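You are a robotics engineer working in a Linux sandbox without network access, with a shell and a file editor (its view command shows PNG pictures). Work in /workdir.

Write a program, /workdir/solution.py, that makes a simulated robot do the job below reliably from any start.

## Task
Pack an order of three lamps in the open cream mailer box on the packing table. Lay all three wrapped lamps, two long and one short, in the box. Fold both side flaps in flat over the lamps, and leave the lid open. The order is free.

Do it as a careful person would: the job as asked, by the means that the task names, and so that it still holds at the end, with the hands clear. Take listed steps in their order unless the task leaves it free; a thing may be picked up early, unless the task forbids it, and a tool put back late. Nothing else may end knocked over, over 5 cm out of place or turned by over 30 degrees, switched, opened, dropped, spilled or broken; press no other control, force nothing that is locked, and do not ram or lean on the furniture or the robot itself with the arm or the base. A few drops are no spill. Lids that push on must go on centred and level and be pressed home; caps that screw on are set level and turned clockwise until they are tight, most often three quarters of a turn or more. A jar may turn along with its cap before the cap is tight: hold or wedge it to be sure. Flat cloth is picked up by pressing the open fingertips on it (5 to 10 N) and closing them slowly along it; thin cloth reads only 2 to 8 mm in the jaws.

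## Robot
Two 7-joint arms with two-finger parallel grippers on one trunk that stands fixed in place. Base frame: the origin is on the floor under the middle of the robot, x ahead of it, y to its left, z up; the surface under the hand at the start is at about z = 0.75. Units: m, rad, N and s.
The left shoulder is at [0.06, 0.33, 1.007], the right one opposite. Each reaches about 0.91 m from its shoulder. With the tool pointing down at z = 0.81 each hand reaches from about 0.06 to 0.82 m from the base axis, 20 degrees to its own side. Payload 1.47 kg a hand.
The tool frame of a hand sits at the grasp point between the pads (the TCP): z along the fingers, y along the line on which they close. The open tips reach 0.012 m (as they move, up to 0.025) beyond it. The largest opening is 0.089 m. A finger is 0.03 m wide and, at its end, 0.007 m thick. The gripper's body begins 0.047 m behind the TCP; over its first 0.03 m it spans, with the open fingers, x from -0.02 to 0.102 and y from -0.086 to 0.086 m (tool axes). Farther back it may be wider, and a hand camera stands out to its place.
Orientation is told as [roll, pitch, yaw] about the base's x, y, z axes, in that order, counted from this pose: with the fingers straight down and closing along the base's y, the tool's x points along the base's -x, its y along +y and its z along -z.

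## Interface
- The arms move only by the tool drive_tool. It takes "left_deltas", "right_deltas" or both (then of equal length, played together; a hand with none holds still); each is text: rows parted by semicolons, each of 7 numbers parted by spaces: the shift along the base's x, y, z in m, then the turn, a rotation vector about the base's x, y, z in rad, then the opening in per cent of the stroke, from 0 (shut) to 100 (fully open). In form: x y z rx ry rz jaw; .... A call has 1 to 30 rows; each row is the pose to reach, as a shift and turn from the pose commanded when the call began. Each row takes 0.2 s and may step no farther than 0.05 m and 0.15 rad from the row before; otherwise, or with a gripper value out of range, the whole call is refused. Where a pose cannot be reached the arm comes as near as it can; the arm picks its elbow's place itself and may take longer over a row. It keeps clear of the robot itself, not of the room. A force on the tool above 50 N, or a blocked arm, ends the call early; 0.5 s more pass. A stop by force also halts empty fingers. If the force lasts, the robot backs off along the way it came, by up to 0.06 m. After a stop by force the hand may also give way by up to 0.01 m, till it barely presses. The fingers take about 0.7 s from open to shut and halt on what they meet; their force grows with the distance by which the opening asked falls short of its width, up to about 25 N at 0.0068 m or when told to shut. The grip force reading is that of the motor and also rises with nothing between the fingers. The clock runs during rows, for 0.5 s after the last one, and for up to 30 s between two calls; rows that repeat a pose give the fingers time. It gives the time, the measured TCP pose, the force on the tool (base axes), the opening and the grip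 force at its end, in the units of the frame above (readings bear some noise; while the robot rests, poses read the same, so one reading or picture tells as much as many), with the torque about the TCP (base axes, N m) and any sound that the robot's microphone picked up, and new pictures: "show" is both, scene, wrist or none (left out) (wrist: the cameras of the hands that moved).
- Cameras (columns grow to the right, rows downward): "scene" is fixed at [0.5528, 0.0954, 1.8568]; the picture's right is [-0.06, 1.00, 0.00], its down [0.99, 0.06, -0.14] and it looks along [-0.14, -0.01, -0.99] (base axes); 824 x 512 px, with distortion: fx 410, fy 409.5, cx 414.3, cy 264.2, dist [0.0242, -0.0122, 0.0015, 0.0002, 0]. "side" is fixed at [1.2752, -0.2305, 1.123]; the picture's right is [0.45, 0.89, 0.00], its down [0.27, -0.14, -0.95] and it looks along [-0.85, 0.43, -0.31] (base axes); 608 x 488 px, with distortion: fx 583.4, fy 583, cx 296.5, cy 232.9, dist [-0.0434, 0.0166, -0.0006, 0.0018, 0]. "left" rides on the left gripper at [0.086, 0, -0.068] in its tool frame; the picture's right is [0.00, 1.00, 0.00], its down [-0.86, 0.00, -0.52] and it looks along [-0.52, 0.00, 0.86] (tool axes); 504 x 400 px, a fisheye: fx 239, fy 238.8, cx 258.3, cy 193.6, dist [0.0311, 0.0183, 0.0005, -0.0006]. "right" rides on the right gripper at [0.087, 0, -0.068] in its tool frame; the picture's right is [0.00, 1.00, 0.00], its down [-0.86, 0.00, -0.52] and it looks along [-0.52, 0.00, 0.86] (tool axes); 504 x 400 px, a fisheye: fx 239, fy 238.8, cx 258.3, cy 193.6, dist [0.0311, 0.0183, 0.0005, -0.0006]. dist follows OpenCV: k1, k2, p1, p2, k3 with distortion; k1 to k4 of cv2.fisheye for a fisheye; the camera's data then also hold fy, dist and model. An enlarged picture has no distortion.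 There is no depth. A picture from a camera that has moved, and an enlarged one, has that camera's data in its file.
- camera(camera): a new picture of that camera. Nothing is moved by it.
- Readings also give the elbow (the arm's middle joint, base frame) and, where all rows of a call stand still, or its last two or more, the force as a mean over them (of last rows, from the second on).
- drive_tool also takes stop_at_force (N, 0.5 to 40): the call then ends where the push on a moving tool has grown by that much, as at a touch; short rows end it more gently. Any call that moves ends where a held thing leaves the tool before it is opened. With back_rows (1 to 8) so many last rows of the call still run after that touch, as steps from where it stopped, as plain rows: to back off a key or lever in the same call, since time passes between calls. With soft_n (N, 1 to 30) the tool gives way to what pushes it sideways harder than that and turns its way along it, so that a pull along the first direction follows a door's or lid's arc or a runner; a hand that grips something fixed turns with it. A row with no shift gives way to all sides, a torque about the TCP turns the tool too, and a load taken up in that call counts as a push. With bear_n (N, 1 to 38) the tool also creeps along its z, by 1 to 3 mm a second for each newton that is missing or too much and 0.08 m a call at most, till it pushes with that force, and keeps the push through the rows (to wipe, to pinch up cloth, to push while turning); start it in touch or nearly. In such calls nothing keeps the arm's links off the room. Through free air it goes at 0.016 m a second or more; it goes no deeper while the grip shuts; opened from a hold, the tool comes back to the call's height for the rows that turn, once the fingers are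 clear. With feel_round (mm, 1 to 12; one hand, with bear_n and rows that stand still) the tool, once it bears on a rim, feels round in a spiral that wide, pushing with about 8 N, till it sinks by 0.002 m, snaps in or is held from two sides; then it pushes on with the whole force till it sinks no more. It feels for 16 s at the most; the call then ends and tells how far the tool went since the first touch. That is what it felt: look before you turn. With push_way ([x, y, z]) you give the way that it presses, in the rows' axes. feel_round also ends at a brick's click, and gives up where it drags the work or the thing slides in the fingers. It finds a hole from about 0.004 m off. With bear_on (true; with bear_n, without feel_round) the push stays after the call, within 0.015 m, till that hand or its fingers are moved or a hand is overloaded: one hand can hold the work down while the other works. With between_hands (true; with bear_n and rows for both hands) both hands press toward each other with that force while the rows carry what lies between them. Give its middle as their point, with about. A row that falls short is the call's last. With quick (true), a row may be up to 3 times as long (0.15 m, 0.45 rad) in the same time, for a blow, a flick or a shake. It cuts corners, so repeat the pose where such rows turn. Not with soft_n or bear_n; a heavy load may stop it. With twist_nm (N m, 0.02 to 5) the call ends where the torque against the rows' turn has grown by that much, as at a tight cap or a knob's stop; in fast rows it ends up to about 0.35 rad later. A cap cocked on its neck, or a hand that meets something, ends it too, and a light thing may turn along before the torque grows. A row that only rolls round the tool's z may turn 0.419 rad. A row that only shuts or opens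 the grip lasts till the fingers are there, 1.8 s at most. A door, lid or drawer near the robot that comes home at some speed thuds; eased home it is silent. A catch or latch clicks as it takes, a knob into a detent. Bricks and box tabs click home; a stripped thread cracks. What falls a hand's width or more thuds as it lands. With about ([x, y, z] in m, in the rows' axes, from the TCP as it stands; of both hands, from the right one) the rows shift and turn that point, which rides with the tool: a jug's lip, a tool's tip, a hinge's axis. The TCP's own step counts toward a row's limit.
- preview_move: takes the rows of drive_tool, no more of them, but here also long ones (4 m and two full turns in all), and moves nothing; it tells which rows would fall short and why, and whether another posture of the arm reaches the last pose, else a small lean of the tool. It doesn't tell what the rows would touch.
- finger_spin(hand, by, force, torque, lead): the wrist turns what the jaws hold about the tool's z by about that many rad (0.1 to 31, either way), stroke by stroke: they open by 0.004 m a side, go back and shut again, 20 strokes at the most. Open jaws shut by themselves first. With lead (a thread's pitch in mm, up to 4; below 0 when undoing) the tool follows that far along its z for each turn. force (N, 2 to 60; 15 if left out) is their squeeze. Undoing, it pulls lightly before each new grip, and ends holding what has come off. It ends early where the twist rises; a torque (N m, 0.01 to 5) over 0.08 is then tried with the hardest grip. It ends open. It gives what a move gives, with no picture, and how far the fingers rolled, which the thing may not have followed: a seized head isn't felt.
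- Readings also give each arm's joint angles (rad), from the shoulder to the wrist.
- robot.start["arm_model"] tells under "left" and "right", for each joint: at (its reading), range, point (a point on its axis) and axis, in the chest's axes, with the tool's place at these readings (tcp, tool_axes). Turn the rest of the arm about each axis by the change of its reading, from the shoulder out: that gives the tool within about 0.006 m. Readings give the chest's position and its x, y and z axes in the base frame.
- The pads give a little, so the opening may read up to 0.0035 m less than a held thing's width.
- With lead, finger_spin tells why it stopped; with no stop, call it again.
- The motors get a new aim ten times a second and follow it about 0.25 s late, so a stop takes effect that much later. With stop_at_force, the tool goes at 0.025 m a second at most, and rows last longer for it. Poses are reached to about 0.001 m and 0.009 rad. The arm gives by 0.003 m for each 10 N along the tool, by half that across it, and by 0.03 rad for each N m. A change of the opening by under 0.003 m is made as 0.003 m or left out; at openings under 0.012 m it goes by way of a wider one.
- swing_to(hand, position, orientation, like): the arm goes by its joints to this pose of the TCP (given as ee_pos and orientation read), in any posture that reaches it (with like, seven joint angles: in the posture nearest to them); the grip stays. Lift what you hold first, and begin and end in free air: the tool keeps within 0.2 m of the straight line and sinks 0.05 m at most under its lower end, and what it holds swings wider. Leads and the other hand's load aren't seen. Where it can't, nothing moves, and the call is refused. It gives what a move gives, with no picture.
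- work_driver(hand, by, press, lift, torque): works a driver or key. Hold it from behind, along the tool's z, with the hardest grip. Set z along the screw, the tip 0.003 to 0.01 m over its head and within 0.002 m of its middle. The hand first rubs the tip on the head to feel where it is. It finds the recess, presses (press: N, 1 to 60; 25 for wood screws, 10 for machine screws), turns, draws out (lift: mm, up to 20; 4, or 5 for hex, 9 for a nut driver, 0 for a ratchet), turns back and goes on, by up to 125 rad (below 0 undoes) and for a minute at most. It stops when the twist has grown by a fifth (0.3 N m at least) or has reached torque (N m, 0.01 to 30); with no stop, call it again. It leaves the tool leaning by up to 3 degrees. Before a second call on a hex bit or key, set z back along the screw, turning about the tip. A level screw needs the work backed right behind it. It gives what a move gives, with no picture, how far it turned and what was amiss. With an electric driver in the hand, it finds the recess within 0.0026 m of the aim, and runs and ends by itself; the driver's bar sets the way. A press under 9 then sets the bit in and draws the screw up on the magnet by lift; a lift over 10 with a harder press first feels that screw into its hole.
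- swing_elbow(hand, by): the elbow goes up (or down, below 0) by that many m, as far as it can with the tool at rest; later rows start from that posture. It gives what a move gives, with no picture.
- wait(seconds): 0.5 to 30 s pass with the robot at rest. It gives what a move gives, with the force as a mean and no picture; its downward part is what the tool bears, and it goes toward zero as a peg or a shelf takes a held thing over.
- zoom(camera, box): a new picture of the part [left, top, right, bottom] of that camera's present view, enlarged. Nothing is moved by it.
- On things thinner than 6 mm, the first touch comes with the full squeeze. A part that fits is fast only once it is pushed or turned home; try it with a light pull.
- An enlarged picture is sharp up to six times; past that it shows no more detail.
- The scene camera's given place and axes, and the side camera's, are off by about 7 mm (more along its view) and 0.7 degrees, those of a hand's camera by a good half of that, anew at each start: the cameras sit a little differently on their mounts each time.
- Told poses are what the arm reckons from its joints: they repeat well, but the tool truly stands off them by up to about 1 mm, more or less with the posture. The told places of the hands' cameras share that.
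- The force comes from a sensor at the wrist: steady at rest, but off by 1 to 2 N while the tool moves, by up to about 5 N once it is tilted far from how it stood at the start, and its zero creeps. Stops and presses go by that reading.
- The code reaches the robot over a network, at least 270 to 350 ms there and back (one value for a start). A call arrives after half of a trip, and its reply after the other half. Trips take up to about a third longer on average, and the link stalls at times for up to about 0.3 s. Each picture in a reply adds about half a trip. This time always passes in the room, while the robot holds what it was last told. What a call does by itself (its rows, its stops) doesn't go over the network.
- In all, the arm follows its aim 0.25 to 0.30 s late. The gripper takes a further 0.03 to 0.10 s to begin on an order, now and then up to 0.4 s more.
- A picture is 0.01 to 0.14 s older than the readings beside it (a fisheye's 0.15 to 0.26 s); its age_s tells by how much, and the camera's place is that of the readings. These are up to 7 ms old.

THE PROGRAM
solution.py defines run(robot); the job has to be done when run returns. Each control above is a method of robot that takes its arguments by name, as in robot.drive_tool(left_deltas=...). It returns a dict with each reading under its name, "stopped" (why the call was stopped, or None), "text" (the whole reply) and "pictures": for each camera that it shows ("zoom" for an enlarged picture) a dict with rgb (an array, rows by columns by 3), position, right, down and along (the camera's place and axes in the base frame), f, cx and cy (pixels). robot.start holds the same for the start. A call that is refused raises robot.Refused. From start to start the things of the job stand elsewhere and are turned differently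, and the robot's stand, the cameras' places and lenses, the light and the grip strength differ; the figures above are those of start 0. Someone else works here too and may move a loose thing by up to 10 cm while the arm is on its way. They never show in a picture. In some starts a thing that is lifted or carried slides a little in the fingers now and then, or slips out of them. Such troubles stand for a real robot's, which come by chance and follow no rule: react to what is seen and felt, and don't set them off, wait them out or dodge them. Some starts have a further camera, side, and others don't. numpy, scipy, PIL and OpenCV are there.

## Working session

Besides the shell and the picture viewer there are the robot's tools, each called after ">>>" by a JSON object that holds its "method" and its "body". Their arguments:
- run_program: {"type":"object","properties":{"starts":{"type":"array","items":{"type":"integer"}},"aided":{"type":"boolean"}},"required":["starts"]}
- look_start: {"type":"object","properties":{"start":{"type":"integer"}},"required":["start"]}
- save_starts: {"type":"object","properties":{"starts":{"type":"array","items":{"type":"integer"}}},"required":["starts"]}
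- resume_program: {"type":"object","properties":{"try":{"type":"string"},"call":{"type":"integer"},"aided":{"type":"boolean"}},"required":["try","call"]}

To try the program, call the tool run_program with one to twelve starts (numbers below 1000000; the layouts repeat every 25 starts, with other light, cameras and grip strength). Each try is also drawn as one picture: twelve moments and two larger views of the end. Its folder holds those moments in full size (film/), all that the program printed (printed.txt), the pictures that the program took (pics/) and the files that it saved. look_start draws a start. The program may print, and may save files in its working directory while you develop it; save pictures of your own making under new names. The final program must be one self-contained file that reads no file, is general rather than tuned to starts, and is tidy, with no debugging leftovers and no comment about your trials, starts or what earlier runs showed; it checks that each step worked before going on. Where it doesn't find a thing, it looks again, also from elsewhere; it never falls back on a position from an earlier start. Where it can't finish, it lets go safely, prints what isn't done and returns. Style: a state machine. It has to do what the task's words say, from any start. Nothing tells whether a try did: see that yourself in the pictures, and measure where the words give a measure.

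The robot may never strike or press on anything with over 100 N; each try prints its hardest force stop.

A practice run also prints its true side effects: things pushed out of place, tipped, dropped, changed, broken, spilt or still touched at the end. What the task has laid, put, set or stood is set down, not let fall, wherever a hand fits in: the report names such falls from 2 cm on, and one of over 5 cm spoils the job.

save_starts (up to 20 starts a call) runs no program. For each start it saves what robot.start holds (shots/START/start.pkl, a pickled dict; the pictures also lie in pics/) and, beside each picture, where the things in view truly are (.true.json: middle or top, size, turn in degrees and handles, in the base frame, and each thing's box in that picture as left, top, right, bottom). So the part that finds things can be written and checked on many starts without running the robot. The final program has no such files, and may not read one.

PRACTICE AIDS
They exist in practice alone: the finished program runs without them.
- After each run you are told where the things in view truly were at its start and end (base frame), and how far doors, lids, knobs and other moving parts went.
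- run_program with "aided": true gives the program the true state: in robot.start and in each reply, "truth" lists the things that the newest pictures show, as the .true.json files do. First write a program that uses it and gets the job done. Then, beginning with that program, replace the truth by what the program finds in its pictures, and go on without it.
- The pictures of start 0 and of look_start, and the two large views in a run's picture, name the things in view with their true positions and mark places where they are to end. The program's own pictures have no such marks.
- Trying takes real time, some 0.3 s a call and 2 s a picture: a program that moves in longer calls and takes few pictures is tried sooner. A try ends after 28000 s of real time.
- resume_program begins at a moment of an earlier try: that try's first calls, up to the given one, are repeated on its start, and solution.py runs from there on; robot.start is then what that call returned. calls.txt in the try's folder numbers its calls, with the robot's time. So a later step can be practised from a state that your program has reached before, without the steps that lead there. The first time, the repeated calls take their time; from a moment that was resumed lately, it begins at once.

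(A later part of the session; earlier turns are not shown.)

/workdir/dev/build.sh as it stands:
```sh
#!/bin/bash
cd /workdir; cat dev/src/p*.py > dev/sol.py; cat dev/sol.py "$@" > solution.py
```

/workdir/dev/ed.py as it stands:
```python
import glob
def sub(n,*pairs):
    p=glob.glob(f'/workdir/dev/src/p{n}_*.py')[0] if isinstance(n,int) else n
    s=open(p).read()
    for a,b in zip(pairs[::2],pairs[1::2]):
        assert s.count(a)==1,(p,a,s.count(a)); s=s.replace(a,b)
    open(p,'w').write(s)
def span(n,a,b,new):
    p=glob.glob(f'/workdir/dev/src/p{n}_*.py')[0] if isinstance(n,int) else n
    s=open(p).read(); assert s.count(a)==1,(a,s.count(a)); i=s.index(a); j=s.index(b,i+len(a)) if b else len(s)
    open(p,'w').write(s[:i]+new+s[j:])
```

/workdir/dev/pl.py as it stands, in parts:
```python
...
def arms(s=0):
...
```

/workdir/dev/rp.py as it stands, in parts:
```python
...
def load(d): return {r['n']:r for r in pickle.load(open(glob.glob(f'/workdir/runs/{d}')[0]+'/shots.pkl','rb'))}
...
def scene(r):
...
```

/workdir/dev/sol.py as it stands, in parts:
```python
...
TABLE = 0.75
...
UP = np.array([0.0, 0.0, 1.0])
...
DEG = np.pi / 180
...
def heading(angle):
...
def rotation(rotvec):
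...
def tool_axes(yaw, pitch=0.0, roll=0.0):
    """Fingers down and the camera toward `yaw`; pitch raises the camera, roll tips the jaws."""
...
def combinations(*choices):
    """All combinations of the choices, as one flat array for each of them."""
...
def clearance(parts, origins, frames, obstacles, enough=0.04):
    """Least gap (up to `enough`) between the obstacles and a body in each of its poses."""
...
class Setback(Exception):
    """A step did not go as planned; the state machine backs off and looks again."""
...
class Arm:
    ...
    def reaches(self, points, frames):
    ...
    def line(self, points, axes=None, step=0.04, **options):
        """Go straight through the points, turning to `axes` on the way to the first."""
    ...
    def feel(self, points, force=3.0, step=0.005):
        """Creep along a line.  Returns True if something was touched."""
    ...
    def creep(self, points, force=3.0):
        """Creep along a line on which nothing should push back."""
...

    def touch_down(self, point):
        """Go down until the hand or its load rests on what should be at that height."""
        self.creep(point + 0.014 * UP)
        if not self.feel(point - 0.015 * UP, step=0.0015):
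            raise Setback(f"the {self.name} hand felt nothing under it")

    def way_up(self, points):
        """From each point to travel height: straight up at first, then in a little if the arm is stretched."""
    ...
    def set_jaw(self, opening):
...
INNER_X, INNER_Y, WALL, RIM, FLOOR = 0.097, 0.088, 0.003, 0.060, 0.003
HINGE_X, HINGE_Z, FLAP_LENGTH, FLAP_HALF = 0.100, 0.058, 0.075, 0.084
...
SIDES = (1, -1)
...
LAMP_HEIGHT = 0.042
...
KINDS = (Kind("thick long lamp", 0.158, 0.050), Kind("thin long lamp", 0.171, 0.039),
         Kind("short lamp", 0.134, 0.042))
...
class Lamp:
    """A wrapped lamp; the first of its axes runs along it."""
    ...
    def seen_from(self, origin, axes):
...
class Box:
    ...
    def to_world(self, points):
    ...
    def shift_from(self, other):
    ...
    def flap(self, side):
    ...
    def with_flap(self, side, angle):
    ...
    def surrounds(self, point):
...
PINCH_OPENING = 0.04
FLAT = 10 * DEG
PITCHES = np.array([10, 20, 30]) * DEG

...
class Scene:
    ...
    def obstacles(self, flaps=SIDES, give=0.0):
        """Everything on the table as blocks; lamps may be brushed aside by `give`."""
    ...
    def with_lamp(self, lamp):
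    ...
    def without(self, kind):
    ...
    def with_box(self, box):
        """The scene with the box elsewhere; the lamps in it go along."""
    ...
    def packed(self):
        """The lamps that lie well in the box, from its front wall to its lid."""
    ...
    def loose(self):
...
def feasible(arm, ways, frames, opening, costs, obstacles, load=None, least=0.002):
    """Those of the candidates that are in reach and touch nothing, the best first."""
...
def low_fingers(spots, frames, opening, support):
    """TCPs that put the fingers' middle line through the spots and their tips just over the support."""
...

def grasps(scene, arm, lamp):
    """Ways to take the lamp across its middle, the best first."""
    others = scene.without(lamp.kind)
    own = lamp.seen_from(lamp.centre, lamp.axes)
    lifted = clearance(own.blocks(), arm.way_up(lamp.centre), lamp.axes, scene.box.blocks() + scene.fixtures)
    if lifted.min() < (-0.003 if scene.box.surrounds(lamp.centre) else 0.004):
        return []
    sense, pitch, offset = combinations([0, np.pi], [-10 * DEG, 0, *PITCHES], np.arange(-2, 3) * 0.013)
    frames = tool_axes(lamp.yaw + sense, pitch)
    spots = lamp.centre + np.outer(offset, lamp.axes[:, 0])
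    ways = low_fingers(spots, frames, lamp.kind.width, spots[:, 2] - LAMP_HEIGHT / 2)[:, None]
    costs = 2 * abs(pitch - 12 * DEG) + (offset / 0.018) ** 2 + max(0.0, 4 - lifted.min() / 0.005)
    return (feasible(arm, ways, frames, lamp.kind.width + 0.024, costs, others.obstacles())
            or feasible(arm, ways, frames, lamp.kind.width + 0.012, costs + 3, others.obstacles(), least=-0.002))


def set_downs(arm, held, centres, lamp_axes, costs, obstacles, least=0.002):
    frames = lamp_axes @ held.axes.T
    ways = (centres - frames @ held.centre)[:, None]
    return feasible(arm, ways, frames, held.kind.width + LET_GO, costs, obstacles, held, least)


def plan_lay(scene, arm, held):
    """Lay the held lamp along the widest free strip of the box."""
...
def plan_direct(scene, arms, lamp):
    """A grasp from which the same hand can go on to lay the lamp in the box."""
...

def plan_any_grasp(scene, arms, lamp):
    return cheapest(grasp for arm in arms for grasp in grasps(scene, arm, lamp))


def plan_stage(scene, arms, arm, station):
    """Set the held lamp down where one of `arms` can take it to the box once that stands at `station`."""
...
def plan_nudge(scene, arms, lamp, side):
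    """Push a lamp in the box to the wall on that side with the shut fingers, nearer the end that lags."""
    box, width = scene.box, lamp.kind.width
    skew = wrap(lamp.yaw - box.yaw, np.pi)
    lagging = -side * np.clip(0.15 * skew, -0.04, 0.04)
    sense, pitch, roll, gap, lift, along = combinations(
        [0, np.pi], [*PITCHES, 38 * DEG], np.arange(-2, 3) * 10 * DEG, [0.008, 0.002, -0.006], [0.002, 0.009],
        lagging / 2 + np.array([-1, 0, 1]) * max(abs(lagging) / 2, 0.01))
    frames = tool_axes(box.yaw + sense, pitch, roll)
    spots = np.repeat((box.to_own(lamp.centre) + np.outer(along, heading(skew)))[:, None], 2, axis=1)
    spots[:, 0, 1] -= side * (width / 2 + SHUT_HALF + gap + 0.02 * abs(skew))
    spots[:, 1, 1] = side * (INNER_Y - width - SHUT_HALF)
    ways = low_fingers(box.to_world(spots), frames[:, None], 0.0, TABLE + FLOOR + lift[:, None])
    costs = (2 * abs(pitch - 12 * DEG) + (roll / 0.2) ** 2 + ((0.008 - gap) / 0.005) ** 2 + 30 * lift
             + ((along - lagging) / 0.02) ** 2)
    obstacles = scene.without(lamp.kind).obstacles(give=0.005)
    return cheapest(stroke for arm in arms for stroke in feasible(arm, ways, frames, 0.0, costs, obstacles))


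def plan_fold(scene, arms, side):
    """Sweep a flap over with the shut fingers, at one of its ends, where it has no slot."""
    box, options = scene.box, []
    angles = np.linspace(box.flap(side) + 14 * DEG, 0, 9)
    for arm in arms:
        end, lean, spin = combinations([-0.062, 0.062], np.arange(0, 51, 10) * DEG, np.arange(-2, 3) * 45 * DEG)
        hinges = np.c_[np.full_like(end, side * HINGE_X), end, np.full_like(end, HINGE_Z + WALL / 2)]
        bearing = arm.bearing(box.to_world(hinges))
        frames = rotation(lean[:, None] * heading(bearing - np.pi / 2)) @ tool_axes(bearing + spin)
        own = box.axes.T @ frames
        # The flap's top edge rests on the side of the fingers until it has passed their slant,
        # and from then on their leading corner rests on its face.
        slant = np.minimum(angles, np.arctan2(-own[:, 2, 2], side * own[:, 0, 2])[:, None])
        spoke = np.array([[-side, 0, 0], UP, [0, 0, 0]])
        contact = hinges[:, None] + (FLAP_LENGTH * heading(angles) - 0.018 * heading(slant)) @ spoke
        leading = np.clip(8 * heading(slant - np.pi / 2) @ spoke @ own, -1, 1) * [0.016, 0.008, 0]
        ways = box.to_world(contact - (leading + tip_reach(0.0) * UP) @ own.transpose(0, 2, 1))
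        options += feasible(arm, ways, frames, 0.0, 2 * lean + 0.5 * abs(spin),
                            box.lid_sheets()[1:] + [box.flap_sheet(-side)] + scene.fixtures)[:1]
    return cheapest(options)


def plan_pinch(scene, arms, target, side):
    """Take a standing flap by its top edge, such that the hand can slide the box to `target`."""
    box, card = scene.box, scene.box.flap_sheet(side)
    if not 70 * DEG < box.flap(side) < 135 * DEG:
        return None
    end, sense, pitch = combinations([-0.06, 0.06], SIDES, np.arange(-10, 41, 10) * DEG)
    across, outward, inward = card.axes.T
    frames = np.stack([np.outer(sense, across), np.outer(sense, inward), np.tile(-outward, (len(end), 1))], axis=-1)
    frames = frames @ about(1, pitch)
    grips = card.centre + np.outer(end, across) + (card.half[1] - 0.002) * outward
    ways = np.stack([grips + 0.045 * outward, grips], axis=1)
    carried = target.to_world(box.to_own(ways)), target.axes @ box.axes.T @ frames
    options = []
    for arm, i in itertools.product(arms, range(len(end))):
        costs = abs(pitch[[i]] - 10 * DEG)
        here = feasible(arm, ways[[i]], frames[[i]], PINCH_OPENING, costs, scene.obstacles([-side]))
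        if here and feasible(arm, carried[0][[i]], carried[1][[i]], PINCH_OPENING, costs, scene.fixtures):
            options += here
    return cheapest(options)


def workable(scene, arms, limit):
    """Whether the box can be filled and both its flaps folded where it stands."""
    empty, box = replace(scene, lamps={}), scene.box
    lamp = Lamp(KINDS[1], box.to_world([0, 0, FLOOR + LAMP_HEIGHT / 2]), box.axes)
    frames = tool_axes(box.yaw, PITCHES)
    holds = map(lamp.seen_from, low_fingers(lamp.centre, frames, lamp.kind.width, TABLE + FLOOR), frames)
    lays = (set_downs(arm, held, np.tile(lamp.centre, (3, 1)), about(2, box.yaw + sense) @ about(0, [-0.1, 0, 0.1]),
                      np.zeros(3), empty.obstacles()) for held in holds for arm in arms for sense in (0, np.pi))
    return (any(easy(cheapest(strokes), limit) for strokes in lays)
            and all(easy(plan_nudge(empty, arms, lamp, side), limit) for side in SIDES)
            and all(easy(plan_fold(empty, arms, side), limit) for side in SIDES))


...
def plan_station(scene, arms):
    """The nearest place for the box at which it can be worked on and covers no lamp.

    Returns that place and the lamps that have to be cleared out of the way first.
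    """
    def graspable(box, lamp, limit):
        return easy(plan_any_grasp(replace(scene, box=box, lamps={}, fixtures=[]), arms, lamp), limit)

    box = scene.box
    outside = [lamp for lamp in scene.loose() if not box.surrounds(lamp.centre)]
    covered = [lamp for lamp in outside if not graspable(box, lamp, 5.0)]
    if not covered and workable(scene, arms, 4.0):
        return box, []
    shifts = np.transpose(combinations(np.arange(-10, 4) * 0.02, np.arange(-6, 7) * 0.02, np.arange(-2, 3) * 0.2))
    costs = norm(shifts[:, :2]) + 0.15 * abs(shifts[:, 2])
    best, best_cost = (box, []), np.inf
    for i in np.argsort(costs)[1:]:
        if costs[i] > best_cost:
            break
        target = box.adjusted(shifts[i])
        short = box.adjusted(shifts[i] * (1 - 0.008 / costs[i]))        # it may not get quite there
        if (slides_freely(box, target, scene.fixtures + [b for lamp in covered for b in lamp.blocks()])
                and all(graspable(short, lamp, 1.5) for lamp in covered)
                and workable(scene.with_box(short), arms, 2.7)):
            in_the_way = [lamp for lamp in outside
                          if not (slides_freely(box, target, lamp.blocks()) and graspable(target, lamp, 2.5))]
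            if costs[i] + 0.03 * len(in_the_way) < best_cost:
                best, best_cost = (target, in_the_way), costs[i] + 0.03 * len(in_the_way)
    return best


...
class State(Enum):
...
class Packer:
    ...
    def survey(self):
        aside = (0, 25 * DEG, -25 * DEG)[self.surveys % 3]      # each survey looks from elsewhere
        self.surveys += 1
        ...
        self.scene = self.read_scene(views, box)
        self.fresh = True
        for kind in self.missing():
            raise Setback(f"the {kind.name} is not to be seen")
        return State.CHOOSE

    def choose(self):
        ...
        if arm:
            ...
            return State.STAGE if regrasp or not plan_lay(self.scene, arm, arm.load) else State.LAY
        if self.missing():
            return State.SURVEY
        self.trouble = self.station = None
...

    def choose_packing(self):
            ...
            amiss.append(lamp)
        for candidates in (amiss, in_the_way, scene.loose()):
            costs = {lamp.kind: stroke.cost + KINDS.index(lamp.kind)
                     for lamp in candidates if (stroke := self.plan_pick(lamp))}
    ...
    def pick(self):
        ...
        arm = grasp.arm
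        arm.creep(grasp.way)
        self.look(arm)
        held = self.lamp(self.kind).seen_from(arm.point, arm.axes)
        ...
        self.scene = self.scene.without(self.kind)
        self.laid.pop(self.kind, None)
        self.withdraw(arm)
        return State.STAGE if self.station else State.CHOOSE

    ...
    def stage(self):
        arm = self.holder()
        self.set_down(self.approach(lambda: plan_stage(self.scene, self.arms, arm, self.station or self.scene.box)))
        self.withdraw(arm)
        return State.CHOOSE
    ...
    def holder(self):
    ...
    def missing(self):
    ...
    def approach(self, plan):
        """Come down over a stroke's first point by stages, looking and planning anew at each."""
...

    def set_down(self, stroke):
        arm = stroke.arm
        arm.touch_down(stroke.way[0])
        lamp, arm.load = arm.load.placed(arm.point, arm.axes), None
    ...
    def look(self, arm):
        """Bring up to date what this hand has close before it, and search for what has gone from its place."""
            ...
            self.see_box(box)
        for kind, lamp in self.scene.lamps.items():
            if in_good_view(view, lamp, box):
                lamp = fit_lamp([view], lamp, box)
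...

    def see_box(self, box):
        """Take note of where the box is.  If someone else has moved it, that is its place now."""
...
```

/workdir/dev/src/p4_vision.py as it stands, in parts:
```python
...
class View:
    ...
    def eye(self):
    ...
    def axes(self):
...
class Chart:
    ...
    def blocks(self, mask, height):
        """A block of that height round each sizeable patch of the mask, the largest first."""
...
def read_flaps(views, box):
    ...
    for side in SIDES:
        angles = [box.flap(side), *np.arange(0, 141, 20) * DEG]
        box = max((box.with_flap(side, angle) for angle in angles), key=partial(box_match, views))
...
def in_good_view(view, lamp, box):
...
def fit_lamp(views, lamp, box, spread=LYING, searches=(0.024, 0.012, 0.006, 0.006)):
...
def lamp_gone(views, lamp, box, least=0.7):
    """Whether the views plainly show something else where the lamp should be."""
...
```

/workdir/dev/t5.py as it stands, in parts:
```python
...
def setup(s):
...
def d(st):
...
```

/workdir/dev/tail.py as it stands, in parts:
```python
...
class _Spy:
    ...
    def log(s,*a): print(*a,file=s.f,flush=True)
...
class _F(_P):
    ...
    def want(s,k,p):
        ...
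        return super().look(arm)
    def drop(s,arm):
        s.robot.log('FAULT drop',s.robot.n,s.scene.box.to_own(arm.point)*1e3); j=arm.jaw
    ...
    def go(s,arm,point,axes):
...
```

```bash
cd /workdir/dev; python - <<'E'
from ed import *
# --- grasps with a draw-out
span(5,"def grasps(","def set_downs(",'''def way_out(scene, arm, lamp):
    """The shifts by which a gripped lamp gets out from under the box's cards (mostly none), and their cost."""
    own, box = lamp.seen_from(lamp.centre, lamp.axes).blocks(), scene.box
    if box.surrounds(lamp.centre):
        return [], 0.0 if clearance(own, arm.way_up(lamp.centre), lamp.axes, box.blocks()[-2:]).min() > -0.006 else None
    gap = clearance(own, arm.way_up(lamp.centre), lamp.axes, box.blocks() + scene.fixtures).min()
    if gap > 0.004:
        return [], max(0.0, 4 - gap / 0.005)
    for along in (0.04, -0.04, 0.07, -0.07, 0.1, -0.1):
        shift = along * lamp.axes[:, 0] + 0.003 * UP
        way = [lamp.centre + shift, *arm.way_up(lamp.centre + shift)]
        if clearance(own, way, lamp.axes, scene.obstacles()).min() > 0.012:
            return [shift], 5.0
    return [], None


def grasps(scene, arm, lamp):
    """Ways to take the lamp across its middle, the best first."""
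    others = scene.without(lamp.kind)
    shifts, extra = way_out(others, arm, lamp)
    if extra is None:
        return []
    sense, pitch, offset = combinations([0, np.pi], [-10 * DEG, 0, *PITCHES], np.arange(-2, 3) * 0.013)
    frames = tool_axes(lamp.yaw + sense, pitch)
    spots = lamp.centre + np.outer(offset, lamp.axes[:, 0])
    ways = low_fingers(spots, frames, lamp.kind.width, spots[:, 2] - LAMP_HEIGHT / 2)[:, None] + [0 * UP, *shifts]
    costs = 2 * abs(pitch - 12 * DEG) + (offset / 0.018) ** 2 + extra
    return (feasible(arm, ways, frames, lamp.kind.width + 0.024, costs, others.obstacles())
            or feasible(arm, ways, frames, lamp.kind.width + 0.012, costs + 3, others.obstacles(), least=-0.002))


''')
sub(5,'''def plan_any_grasp(''','''def usual_holds(kind):
    """How a lamp lies in the jaws after an ordinary grasp."""
    lamp, frames = Lamp(kind, LAMP_HEIGHT / 2 * UP, np.eye(3)), tool_axes(0.0, PITCHES)
    return map(lamp.seen_from, low_fingers(lamp.centre, frames, kind.width, 0.0), frames)


def has_room(scene, arms, kind):
    return any(plan_lay(scene.without(kind), arm, held) for held in usual_holds(kind) for arm in arms)


def plan_any_grasp(''',
'''    frames = tool_axes(box.yaw, PITCHES)
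    holds = map(lamp.seen_from, low_fingers(lamp.centre, frames, lamp.kind.width, TABLE + FLOOR), frames)
''','',
'''                      np.zeros(3), empty.obstacles()) for held in holds for arm in arms for sense in (0, np.pi))''',
'''                      np.zeros(3), empty.obstacles())
            for held in usual_holds(lamp.kind) for arm in arms for sense in (0, np.pi))''',
'''    empty, box = replace(scene, lamps={}), scene.box
''','''    box = replace(scene.box, flaps=tuple(np.minimum(scene.box.flaps, SPLAYED)))
    empty = replace(scene, box=box, lamps={})
''',
"FLAT = 10 * DEG\n","FLAT, SPLAYED = 10 * DEG, 130 * DEG       # a flap's angle when it is folded in, and when it hangs far out\n",
'''    if not covered and workable(scene, arms, 4.0):
''','''    if not covered and workable(scene, arms, 4.0) or not within_pull(box):
''',
'''    box = scene.box
    outside =''','''    def within_pull(target):
        return any(plan_pinch(scene, arms, target, side) for side in SIDES)

    box = scene.box
    outside =''',
"and workable(scene.with_box(short), arms, 2.7)):","and workable(scene.with_box(short), arms, 2.7) and within_pull(target)):",
"< 135 * DEG:","< 150 * DEG:",
# nudge
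'''        lagging / 2 + np.array([-1, 0, 1]) * max(abs(lagging) / 2, 0.01))''','''        0.7 * lagging + np.array([-0.012, 0, 0.012]))''',
)
span(5,"    box, options = scene.box, []\n    angles =","        own = box.axes.T @ frames",'''    box, options = scene.box, []
    angles, radii, veers = np.linspace(min(box.flap(side) + 14 * DEG, 197 * DEG), 0, 9), FLAP_LENGTH, [0.0]
    if box.flap(side) > SPLAYED:        # come down farther out, and reach under it
        angles, veers = np.r_[angles[0], np.linspace(angles[0], 0, 13)], np.arange(-2, 3) * 30 * DEG
        radii = FLAP_LENGTH + 0.03 * np.eye(len(angles), 1)
    for arm in arms:
        end, lean, spin, veer = combinations([-0.062, 0.062], np.arange(0, 51, 10) * DEG,
                                             np.arange(-2, 3) * 45 * DEG, veers)
        hinges = np.c_[np.full_like(end, side * HINGE_X), end, np.full_like(end, HINGE_Z + WALL / 2)]
        bearing = arm.bearing(box.to_world(hinges)) + veer
        frames = rotation(lean[:, None] * heading(bearing - np.pi / 2)) @ tool_axes(bearing + spin)
''')
sub(5,"(FLAP_LENGTH * heading(angles) - 0.018","(radii * heading(angles) - 0.018",
'''        options += feasible(arm, ways, frames, 0.0, 2 * lean + 0.5 * abs(spin),
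''','''        edgewise = np.maximum(box.flap(side) - slant[:, 0] - 50 * DEG, 0) * (box.flap(side) > SPLAYED)
        options += feasible(arm, ways, frames, 0.0, 2 * lean + 0.5 * (abs(spin) + abs(veer)) + 10 * edgewise,
''')
sub(4,"np.arange(0, 141, 20) * DEG","np.arange(0, 181, 20) * DEG")
sub(2,'''    def touch_down(self, point):
        """Go down until the hand or its load rests on what should be at that height."""
        self.creep(point + 0.014 * UP)
        if not self.feel(point - 0.015 * UP, step=0.0015):''','''    def touch_down(self, point, doubt=0.014):
        """Go down until the hand or its load rests on what should be at about that height."""
        self.creep(point + doubt * UP)
        if not self.feel(point - (doubt + 0.01) * UP, step=0.0015):''')
sub(6,'''        arm.creep(grasp.way)
        self.look(arm)''','''        arm.creep(grasp.way[0])
        self.look(arm)''',
'''        self.laid.pop(self.kind, None)
''','''        self.laid.pop(self.kind, None)
        arm.creep(grasp.way[1:])
''',
'''        self.fresh = True
        for kind in self.missing():
            raise Setback(f"the {kind.name} is not to be seen")
''','''        repeated, self.fresh = self.fresh, True
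        if self.missing() and not (repeated and (self.holder() or self.scene.loose())):
            raise Setback(f"the {self.missing()[0].name} is not to be seen")
''',
'''        if self.missing():
            return State.SURVEY''','''        if self.missing() and not self.fresh:
            return State.SURVEY''',
'''        for candidates in (amiss, in_the_way, scene.loose()):
''','''        fitting = (lamp for lamp in scene.loose() if has_room(scene, self.arms, lamp.kind))
        for candidates in (amiss, in_the_way, fitting):
''')
E
bash build.sh; cd ..; OMP_NUM_THREADS=1 timeout 560 python dev/t5.py | cut -c1-230
```

```text
0 [0 0 0] [] 0.2s | ['l p10 r0 c0.7', 'l p10 r0 c0.7', 'l p10 r0 c0.7'] fold ['l p0 r0 c0.3', 'l p40 r-0 c1.7'] 0.1s
1 [-10  -4   0] [] 3.6s | ['r p10 r0 c1.1', 'l p20 r0 c2.5', 'l p20 r0 c2.4'] fold ['l p10 r0 c0.6', 'r p0 r0 c0.3'] pinch ['l p19 r20 c0.5', 'r p9 r-20 c0.3'] home [True, True] 0.4s
2 [0 0 0] [] 0.2s | ['l p10 r0 c0.7', 'l p10 r0 c0.7', 'l p10 r0 c0.7'] fold ['l p0 r0 c0.3', 'l p10 r-0 c0.6'] 0.1s
3 [0 0 0] [] 0.2s | ['r p20 r0 c1.4', 'r p20 r0 c0.9', 'r p20 r0 c0.9'] fold ['l p30 r0 c1.3', 'l p10 r0 c0.6'] 0.4s
4 [-12   2   0] [] 4.4s | ['l p20 r0 c1.6', 'l p30 r0 c4.0', 'l p10 r0 c2.7'] fold ['l p0 r0 c0.3', 'l p10 r-0 c0.6'] pinch ['l p19 r20 c0.5', 'r p19 r-20 c0.5'] home [True, True] 0.4s
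5 [0 8 0] [] 2.4s | ['l p10 r0 c0.7', 'l p10 r0 c0.8', 'l p10 r0 c0.7'] fold ['l p0 r0 c0.3', 'l p30 r-0 c1.3'] pinch ['l p9 r20 c0.3', 'NONE'] home [True, True] 0.2s
6 [0 0 0] [] 0.3s | ['l p10 r0 c0.7', 'l p10 r0 c0.7', 'l p10 r0 c0.7'] fold ['r p0 r0 c0.3', 'l p0 r0 c0.3'] 0.2s
7 [ 4  0 23] [] 3.5s | ['l p20 r0 c1.3', 'l p20 r0 c1.4', 'l p20 r0 c1.1'] fold ['l p20 r0 c1.0', 'r p33 r33 c2.6'] pinch ['l p9 r20 c0.3', 'NONE'] home [True, True] 0.4s
8 [4 2 0] [] 1.9s | ['l p10 r0 c0.7', 'l p10 r0 c0.7', 'l p20 r0 c1.4'] fold ['l p10 r-0 c0.6', 'l p0 r0 c0.3'] pinch ['l p9 r20 c0.3', 'l p9 r-20 c0.3'] home [True, True] 0.3s
9 [-4 -4  0] [] 5.1s | ['l p20 r0 c0.9', 'l p20 r0 c6.5', 'l p20 r0 c0.9'] fold ['r p50 r0 c2.2', 'l p10 r-0 c0.6'] pinch ['NONE', 'l p9 r20 c0.3'] home [False, True] 0.3s
10 [-10   4   0] [] 2.5s | ['l p20 r0 c0.9', 'l p20 r0 c1.8', 'l p20 r0 c0.9'] fold ['l p0 r0 c0.3', 'l p20 r-0 c1.0'] pinch ['r p9 r20 c0.3', 'NONE'] home [True, True] 0.3s
11 [0 0 0] [] 0.2s | ['l p10 r0 c0.7', 'l p10 r0 c0.7', 'l p10 r0 c0.7'] fold ['l p30 r-0 c1.3', 'l p0 r0 c0.3'] 0.1s
12 [-4  2  0] [] 1.1s | ['l p20 r0 c0.9', 'l p20 r0 c0.9', 'l p20 r0 c0.9'] fold ['l p40 r-0 c1.7', 'l p0 r0 c0.3'] pinch ['NONE', 'l p9 r-20 c0.3'] home [True, True] 0.3s
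13 [-6  0  0] [] 1.6s | ['l p10 r0 c0.8', 'l p10 r0 c0.8', 'l p10 r0 c0.8'] fold ['l p0 r0 c0.3', 'l p0 r0 c0.3'] pinch ['l p19 r-20 c0.5', 'l p19 r20 c0.5'] home [True, True] 0.3s
14 [0 0 0] [] 0.2s | ['l p20 r0 c0.9', 'NONE', 'l p20 r0 c0.9'] fold ['l p10 r-0 c0.6', 'r p30 r-0 c1.3'] 0.2s
15 [0 0 0] [] 0.2s | ['l p10 r0 c0.7', 'r p20 r0 c0.9', 'l p10 r0 c0.7'] fold ['l p0 r0 c0.3', 'l p0 r0 c0.3'] 0.1s
16 [0 0 0] [] 0.2s | ['l p10 r0 c0.7', 'l p10 r0 c0.7', 'l p10 r0 c0.7'] fold ['l p0 r0 c0.3', 'r p50 r0 c2.0'] 0.1s
17 [0 0 0] [] 0.2s | ['l p10 r0 c0.7', 'l p10 r0 c0.7', 'l p10 r0 c0.7'] fold ['r p10 r0 c0.6', 'l p0 r0 c0.3'] 0.1s
18 [0 0 0] [] 0.4s | ['r p10 r0 c2.2', 'r p10 r0 c0.7', 'l p20 r0 c0.9'] fold ['l p30 r-0 c1.3', 'l p0 r0 c0.3'] 0.2s
19 [0 0 0] [] 0.2s | ['l p20 r0 c1.7', 'l p20 r0 c1.5', 'l p20 r0 c1.1'] fold ['l p10 r-0 c0.6', 'r p40 r-0 c1.7'] 0.3s
20 [0 0 0] [] 0.3s | ['l p20 r0 c0.9', 'l p10 r0 c0.7', 'l p10 r0 c0.7'] fold ['l p0 r0 c0.3', 'l p20 r-0 c1.0'] 0.2s
21 [0 0 0] [] 0.1s | ['l p10 r0 c1.1', 'l p10 r0 c1.2', 'l p10 r0 c1.1'] fold ['l p20 r-0 c1.0', 'l p0 r0 c0.3'] 0.2s
22 [2 2 0] [] 0.8s | ['l p20 r0 c0.9', 'l p20 r0 c0.9', 'l p20 r0 c0.9'] fold ['l p40 r-0 c1.7', 'l p0 r0 c0.3'] pinch ['NONE', 'l p9 r-20 c0.3'] home [True, True] 0.4s
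23 [-2  2  0] [] 0.8s | ['l p10 r0 c0.8', 'l p10 r0 c0.8', 'l p10 r0 c0.8'] fold ['l p10 r0 c0.6', 'l p0 r0 c0.3'] pinch ['r p9 r-20 c0.3', 'l p9 r20 c0.3'] home [True, True] 0.2s
24 [-2  0  0] [] 1.1s | ['l p10 r0 c0.7', 'l p10 r0 c0.7', 'l p10 r0 c0.7'] fold ['l p50 r-0 c2.0', 'l p0 r0 c0.3'] pinch ['NONE', 'l p9 r20 c0.3'] home [True, True] 0.3s
```

```bash
cd /workdir/dev; python - <<'E'
from ed import *
sub(2,'''    def touch_down(self, point, doubt=0.014):''','''    def touch_down(self, point, doubt=0.014, force=3.0):''',"self.creep(point + doubt * UP)","self.creep(point + doubt * UP, force)")
sub(6,'''        self.set_down(self.approach(lambda: plan_stage(self.scene, self.arms, arm, self.station or self.scene.box)))
''','''        stroke = self.approach(lambda: plan_stage(self.scene, self.arms, arm, self.station or self.scene.box))
        self.set_down(stroke, doubt=0.025, force=6.0)       # the table levels a lamp that has tipped in the jaws
''','''    def set_down(self, stroke):
        arm = stroke.arm
        arm.touch_down(stroke.way[0])''','''    def set_down(self, stroke, **touch):
        arm = stroke.arm
        arm.touch_down(stroke.way[0], **touch)''')
E
bash build.sh; cat > t16.py <<'E'
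from pl import *
from t5 import d
S=load('021_start48'); A=arms(48); sc=scene(S[126]); l=sc.lamps[KINDS[0]]
print(d(plan_direct(sc,A,l)),d(plan_any_grasp(sc,A,l)),[d(plan_nudge(sc,A,l,s)) for s in SIDES])
sc=scene(S[136]); l=sc.lamps[KINDS[0]]
print(d(plan_direct(sc,A,l)),d(plan_any_grasp(sc,A,l)),[d(plan_nudge(sc,A,l,s)) for s in SIDES],has_room(sc,A,KINDS[1]))
S=load('021_start43'); A=arms(43); sc=scene(S[87]); l=sc.lamps[KINDS[0]]; t=time.time()
st,w=plan_station(sc,A); print(st.shift_from(sc.box)*[100,100,57],w,time.time()-t,d(plan_direct(sc,A,l)),[d(plan_pinch(sc,A,st,s)) for s in SIDES],[d(plan_fold(sc,A,s)) for s in SIDES])
import os; os.chdir('..')
from t5 import setup
for s in range(0,25,2):
    sc,A=setup(s); t=time.time()
    print(s,[d(plan_fold(replace(sc,box=sc.box.with_flap(q,a*DEG)),A,q)) for a in (150,188) for q in SIDES],round(time.time()-t,1))
E
python t16.py
```

```text
l p10 r0 c2.3 l p0 r0 c1.6 ['l p10 r10 c12.5', 'l p10 r-10 c2.8']
NONE NONE ['l p20 r-10 c1.9', 'NONE'] False
[4. 0. 0.] [] 0.6053061485290527 NONE ['NONE', 'l p7 r-47 c0.3'] ['l p30 r-0 c1.3', 'l p0 r0 c0.3']
0 ['l p10 r0 c0.8', 'NONE', 'l p50 r-0 c2.7', 'NONE'] 0.1
2 ['l p10 r-0 c1.0', 'l p40 r0 c3.7', 'l p50 r-0 c2.6', 'l p30 r0 c10.1'] 0.2
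4 ['l p30 r-0 c1.6', 'r p40 r0 c1.7', 'l p33 r33 c3.1', 'r p40 r0 c6.1'] 0.1
6 ['r p10 r-0 c1.0', 'l p20 r0 c1.3', 'r p7 r-7 c8.3', 'l p50 r-0 c2.6'] 0.2
8 ['l p20 r0 c1.5', 'r p10 r-0 c0.8', 'l p50 r0 c4.4', 'l p50 r-0 c2.9'] 0.2
10 ['l p20 r-0 c1.3', 'l p27 r-27 c7.7', 'l p33 r-33 c6.9', 'l p27 r-27 c14.9'] 0.1
12 ['NONE', 'l p20 r0 c1.0', 'NONE', 'l p50 r-0 c2.4'] 0.1
14 ['l p10 r-0 c0.9', 'r p27 r-27 c4.9', 'l p50 r-0 c2.3', 'r p30 r-0 c11.5'] 0.1
16 ['l p10 r0 c0.7', 'NONE', 'r p50 r0 c2.3', 'NONE'] 0.1
18 ['l p50 r0 c7.1', 'r p10 r0 c0.7', 'l p50 r0 c14.4', 'l p50 r-0 c2.6'] 0.2
20 ['l p20 r-0 c1.1', 'r p20 r-0 c1.3', 'l p50 r-0 c2.6', 'r p-0 r-40 c4.6'] 0.2
22 ['l p33 r-33 c9.2', 'r p10 r-0 c0.6', 'l p40 r-0 c15.9', 'l p50 r-0 c2.6'] 0.2
24 ['NONE', 'l p10 r-0 c0.7', 'NONE', 'r p50 r-0 c2.3'] 0.2
```

```bash
cd /workdir/dev; python - <<'E'
from ed import *
span(6,"        for kind, lamp in self.scene.lamps.items():\n            if in_good_view","    def see_box(",'''        packed = self.scene.packed()
        for kind, expected in self.scene.lamps.items():
            if in_good_view(view, expected, box):
                lamp = fit_lamp([view], expected, box)
                self.scene = self.scene.with_lamp(lamp)
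                if lamp_gone([view], lamp, box) or expected in packed and lamp not in self.scene.packed():
                    print(f"The {kind.name} is not where it was.")
                    self.scene = self.scene.without(kind)

''')
sub('/workdir/dev/fault.py',"    def drop(s,arm):",'''    def choose(s):
        if not s.holder() and not s.missing() and s.want('flap',.4):
            b=s.scene.box; a=s.rng.uniform(145,190)*DEG
            for side in s.rng.permutation(SIDES):
                for arm in s.arms:
                    w=b.to_world([[side*.085,-.062,.25],[side*.085,-.062,.135],[side*.15,-.062,.135],[side*.15,-.062,.025+.06+.058*np.tan(np.pi-a)],[side*.15,-.062,.25]])
                    for Q in tool_axes(b.yaw+np.array([-1,1])*np.pi/2):
                        if b.flap(side)>1.5 and arm.reaches(w,Q).all():
                            s.robot.log('FAULT flap',s.robot.n,side,round(a/DEG)); s.go(arm,w[0],Q); arm.set_jaw(0); arm.line(w[1:],step=.008); s.fresh=False
                            return State.SURVEY
        return super().choose()
    def drop(s,arm):''')
E
cd ..; (cat dev/dbg.py dev/fault.py; echo "SEED=0; FAULTS=dict(lamp=0,box=0,drop=1,flap=1); DROP_AT=(0.3,1.15)") > dev/tail.py; bash dev/build.sh dev/tail.py
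```

```text
(no output)
```

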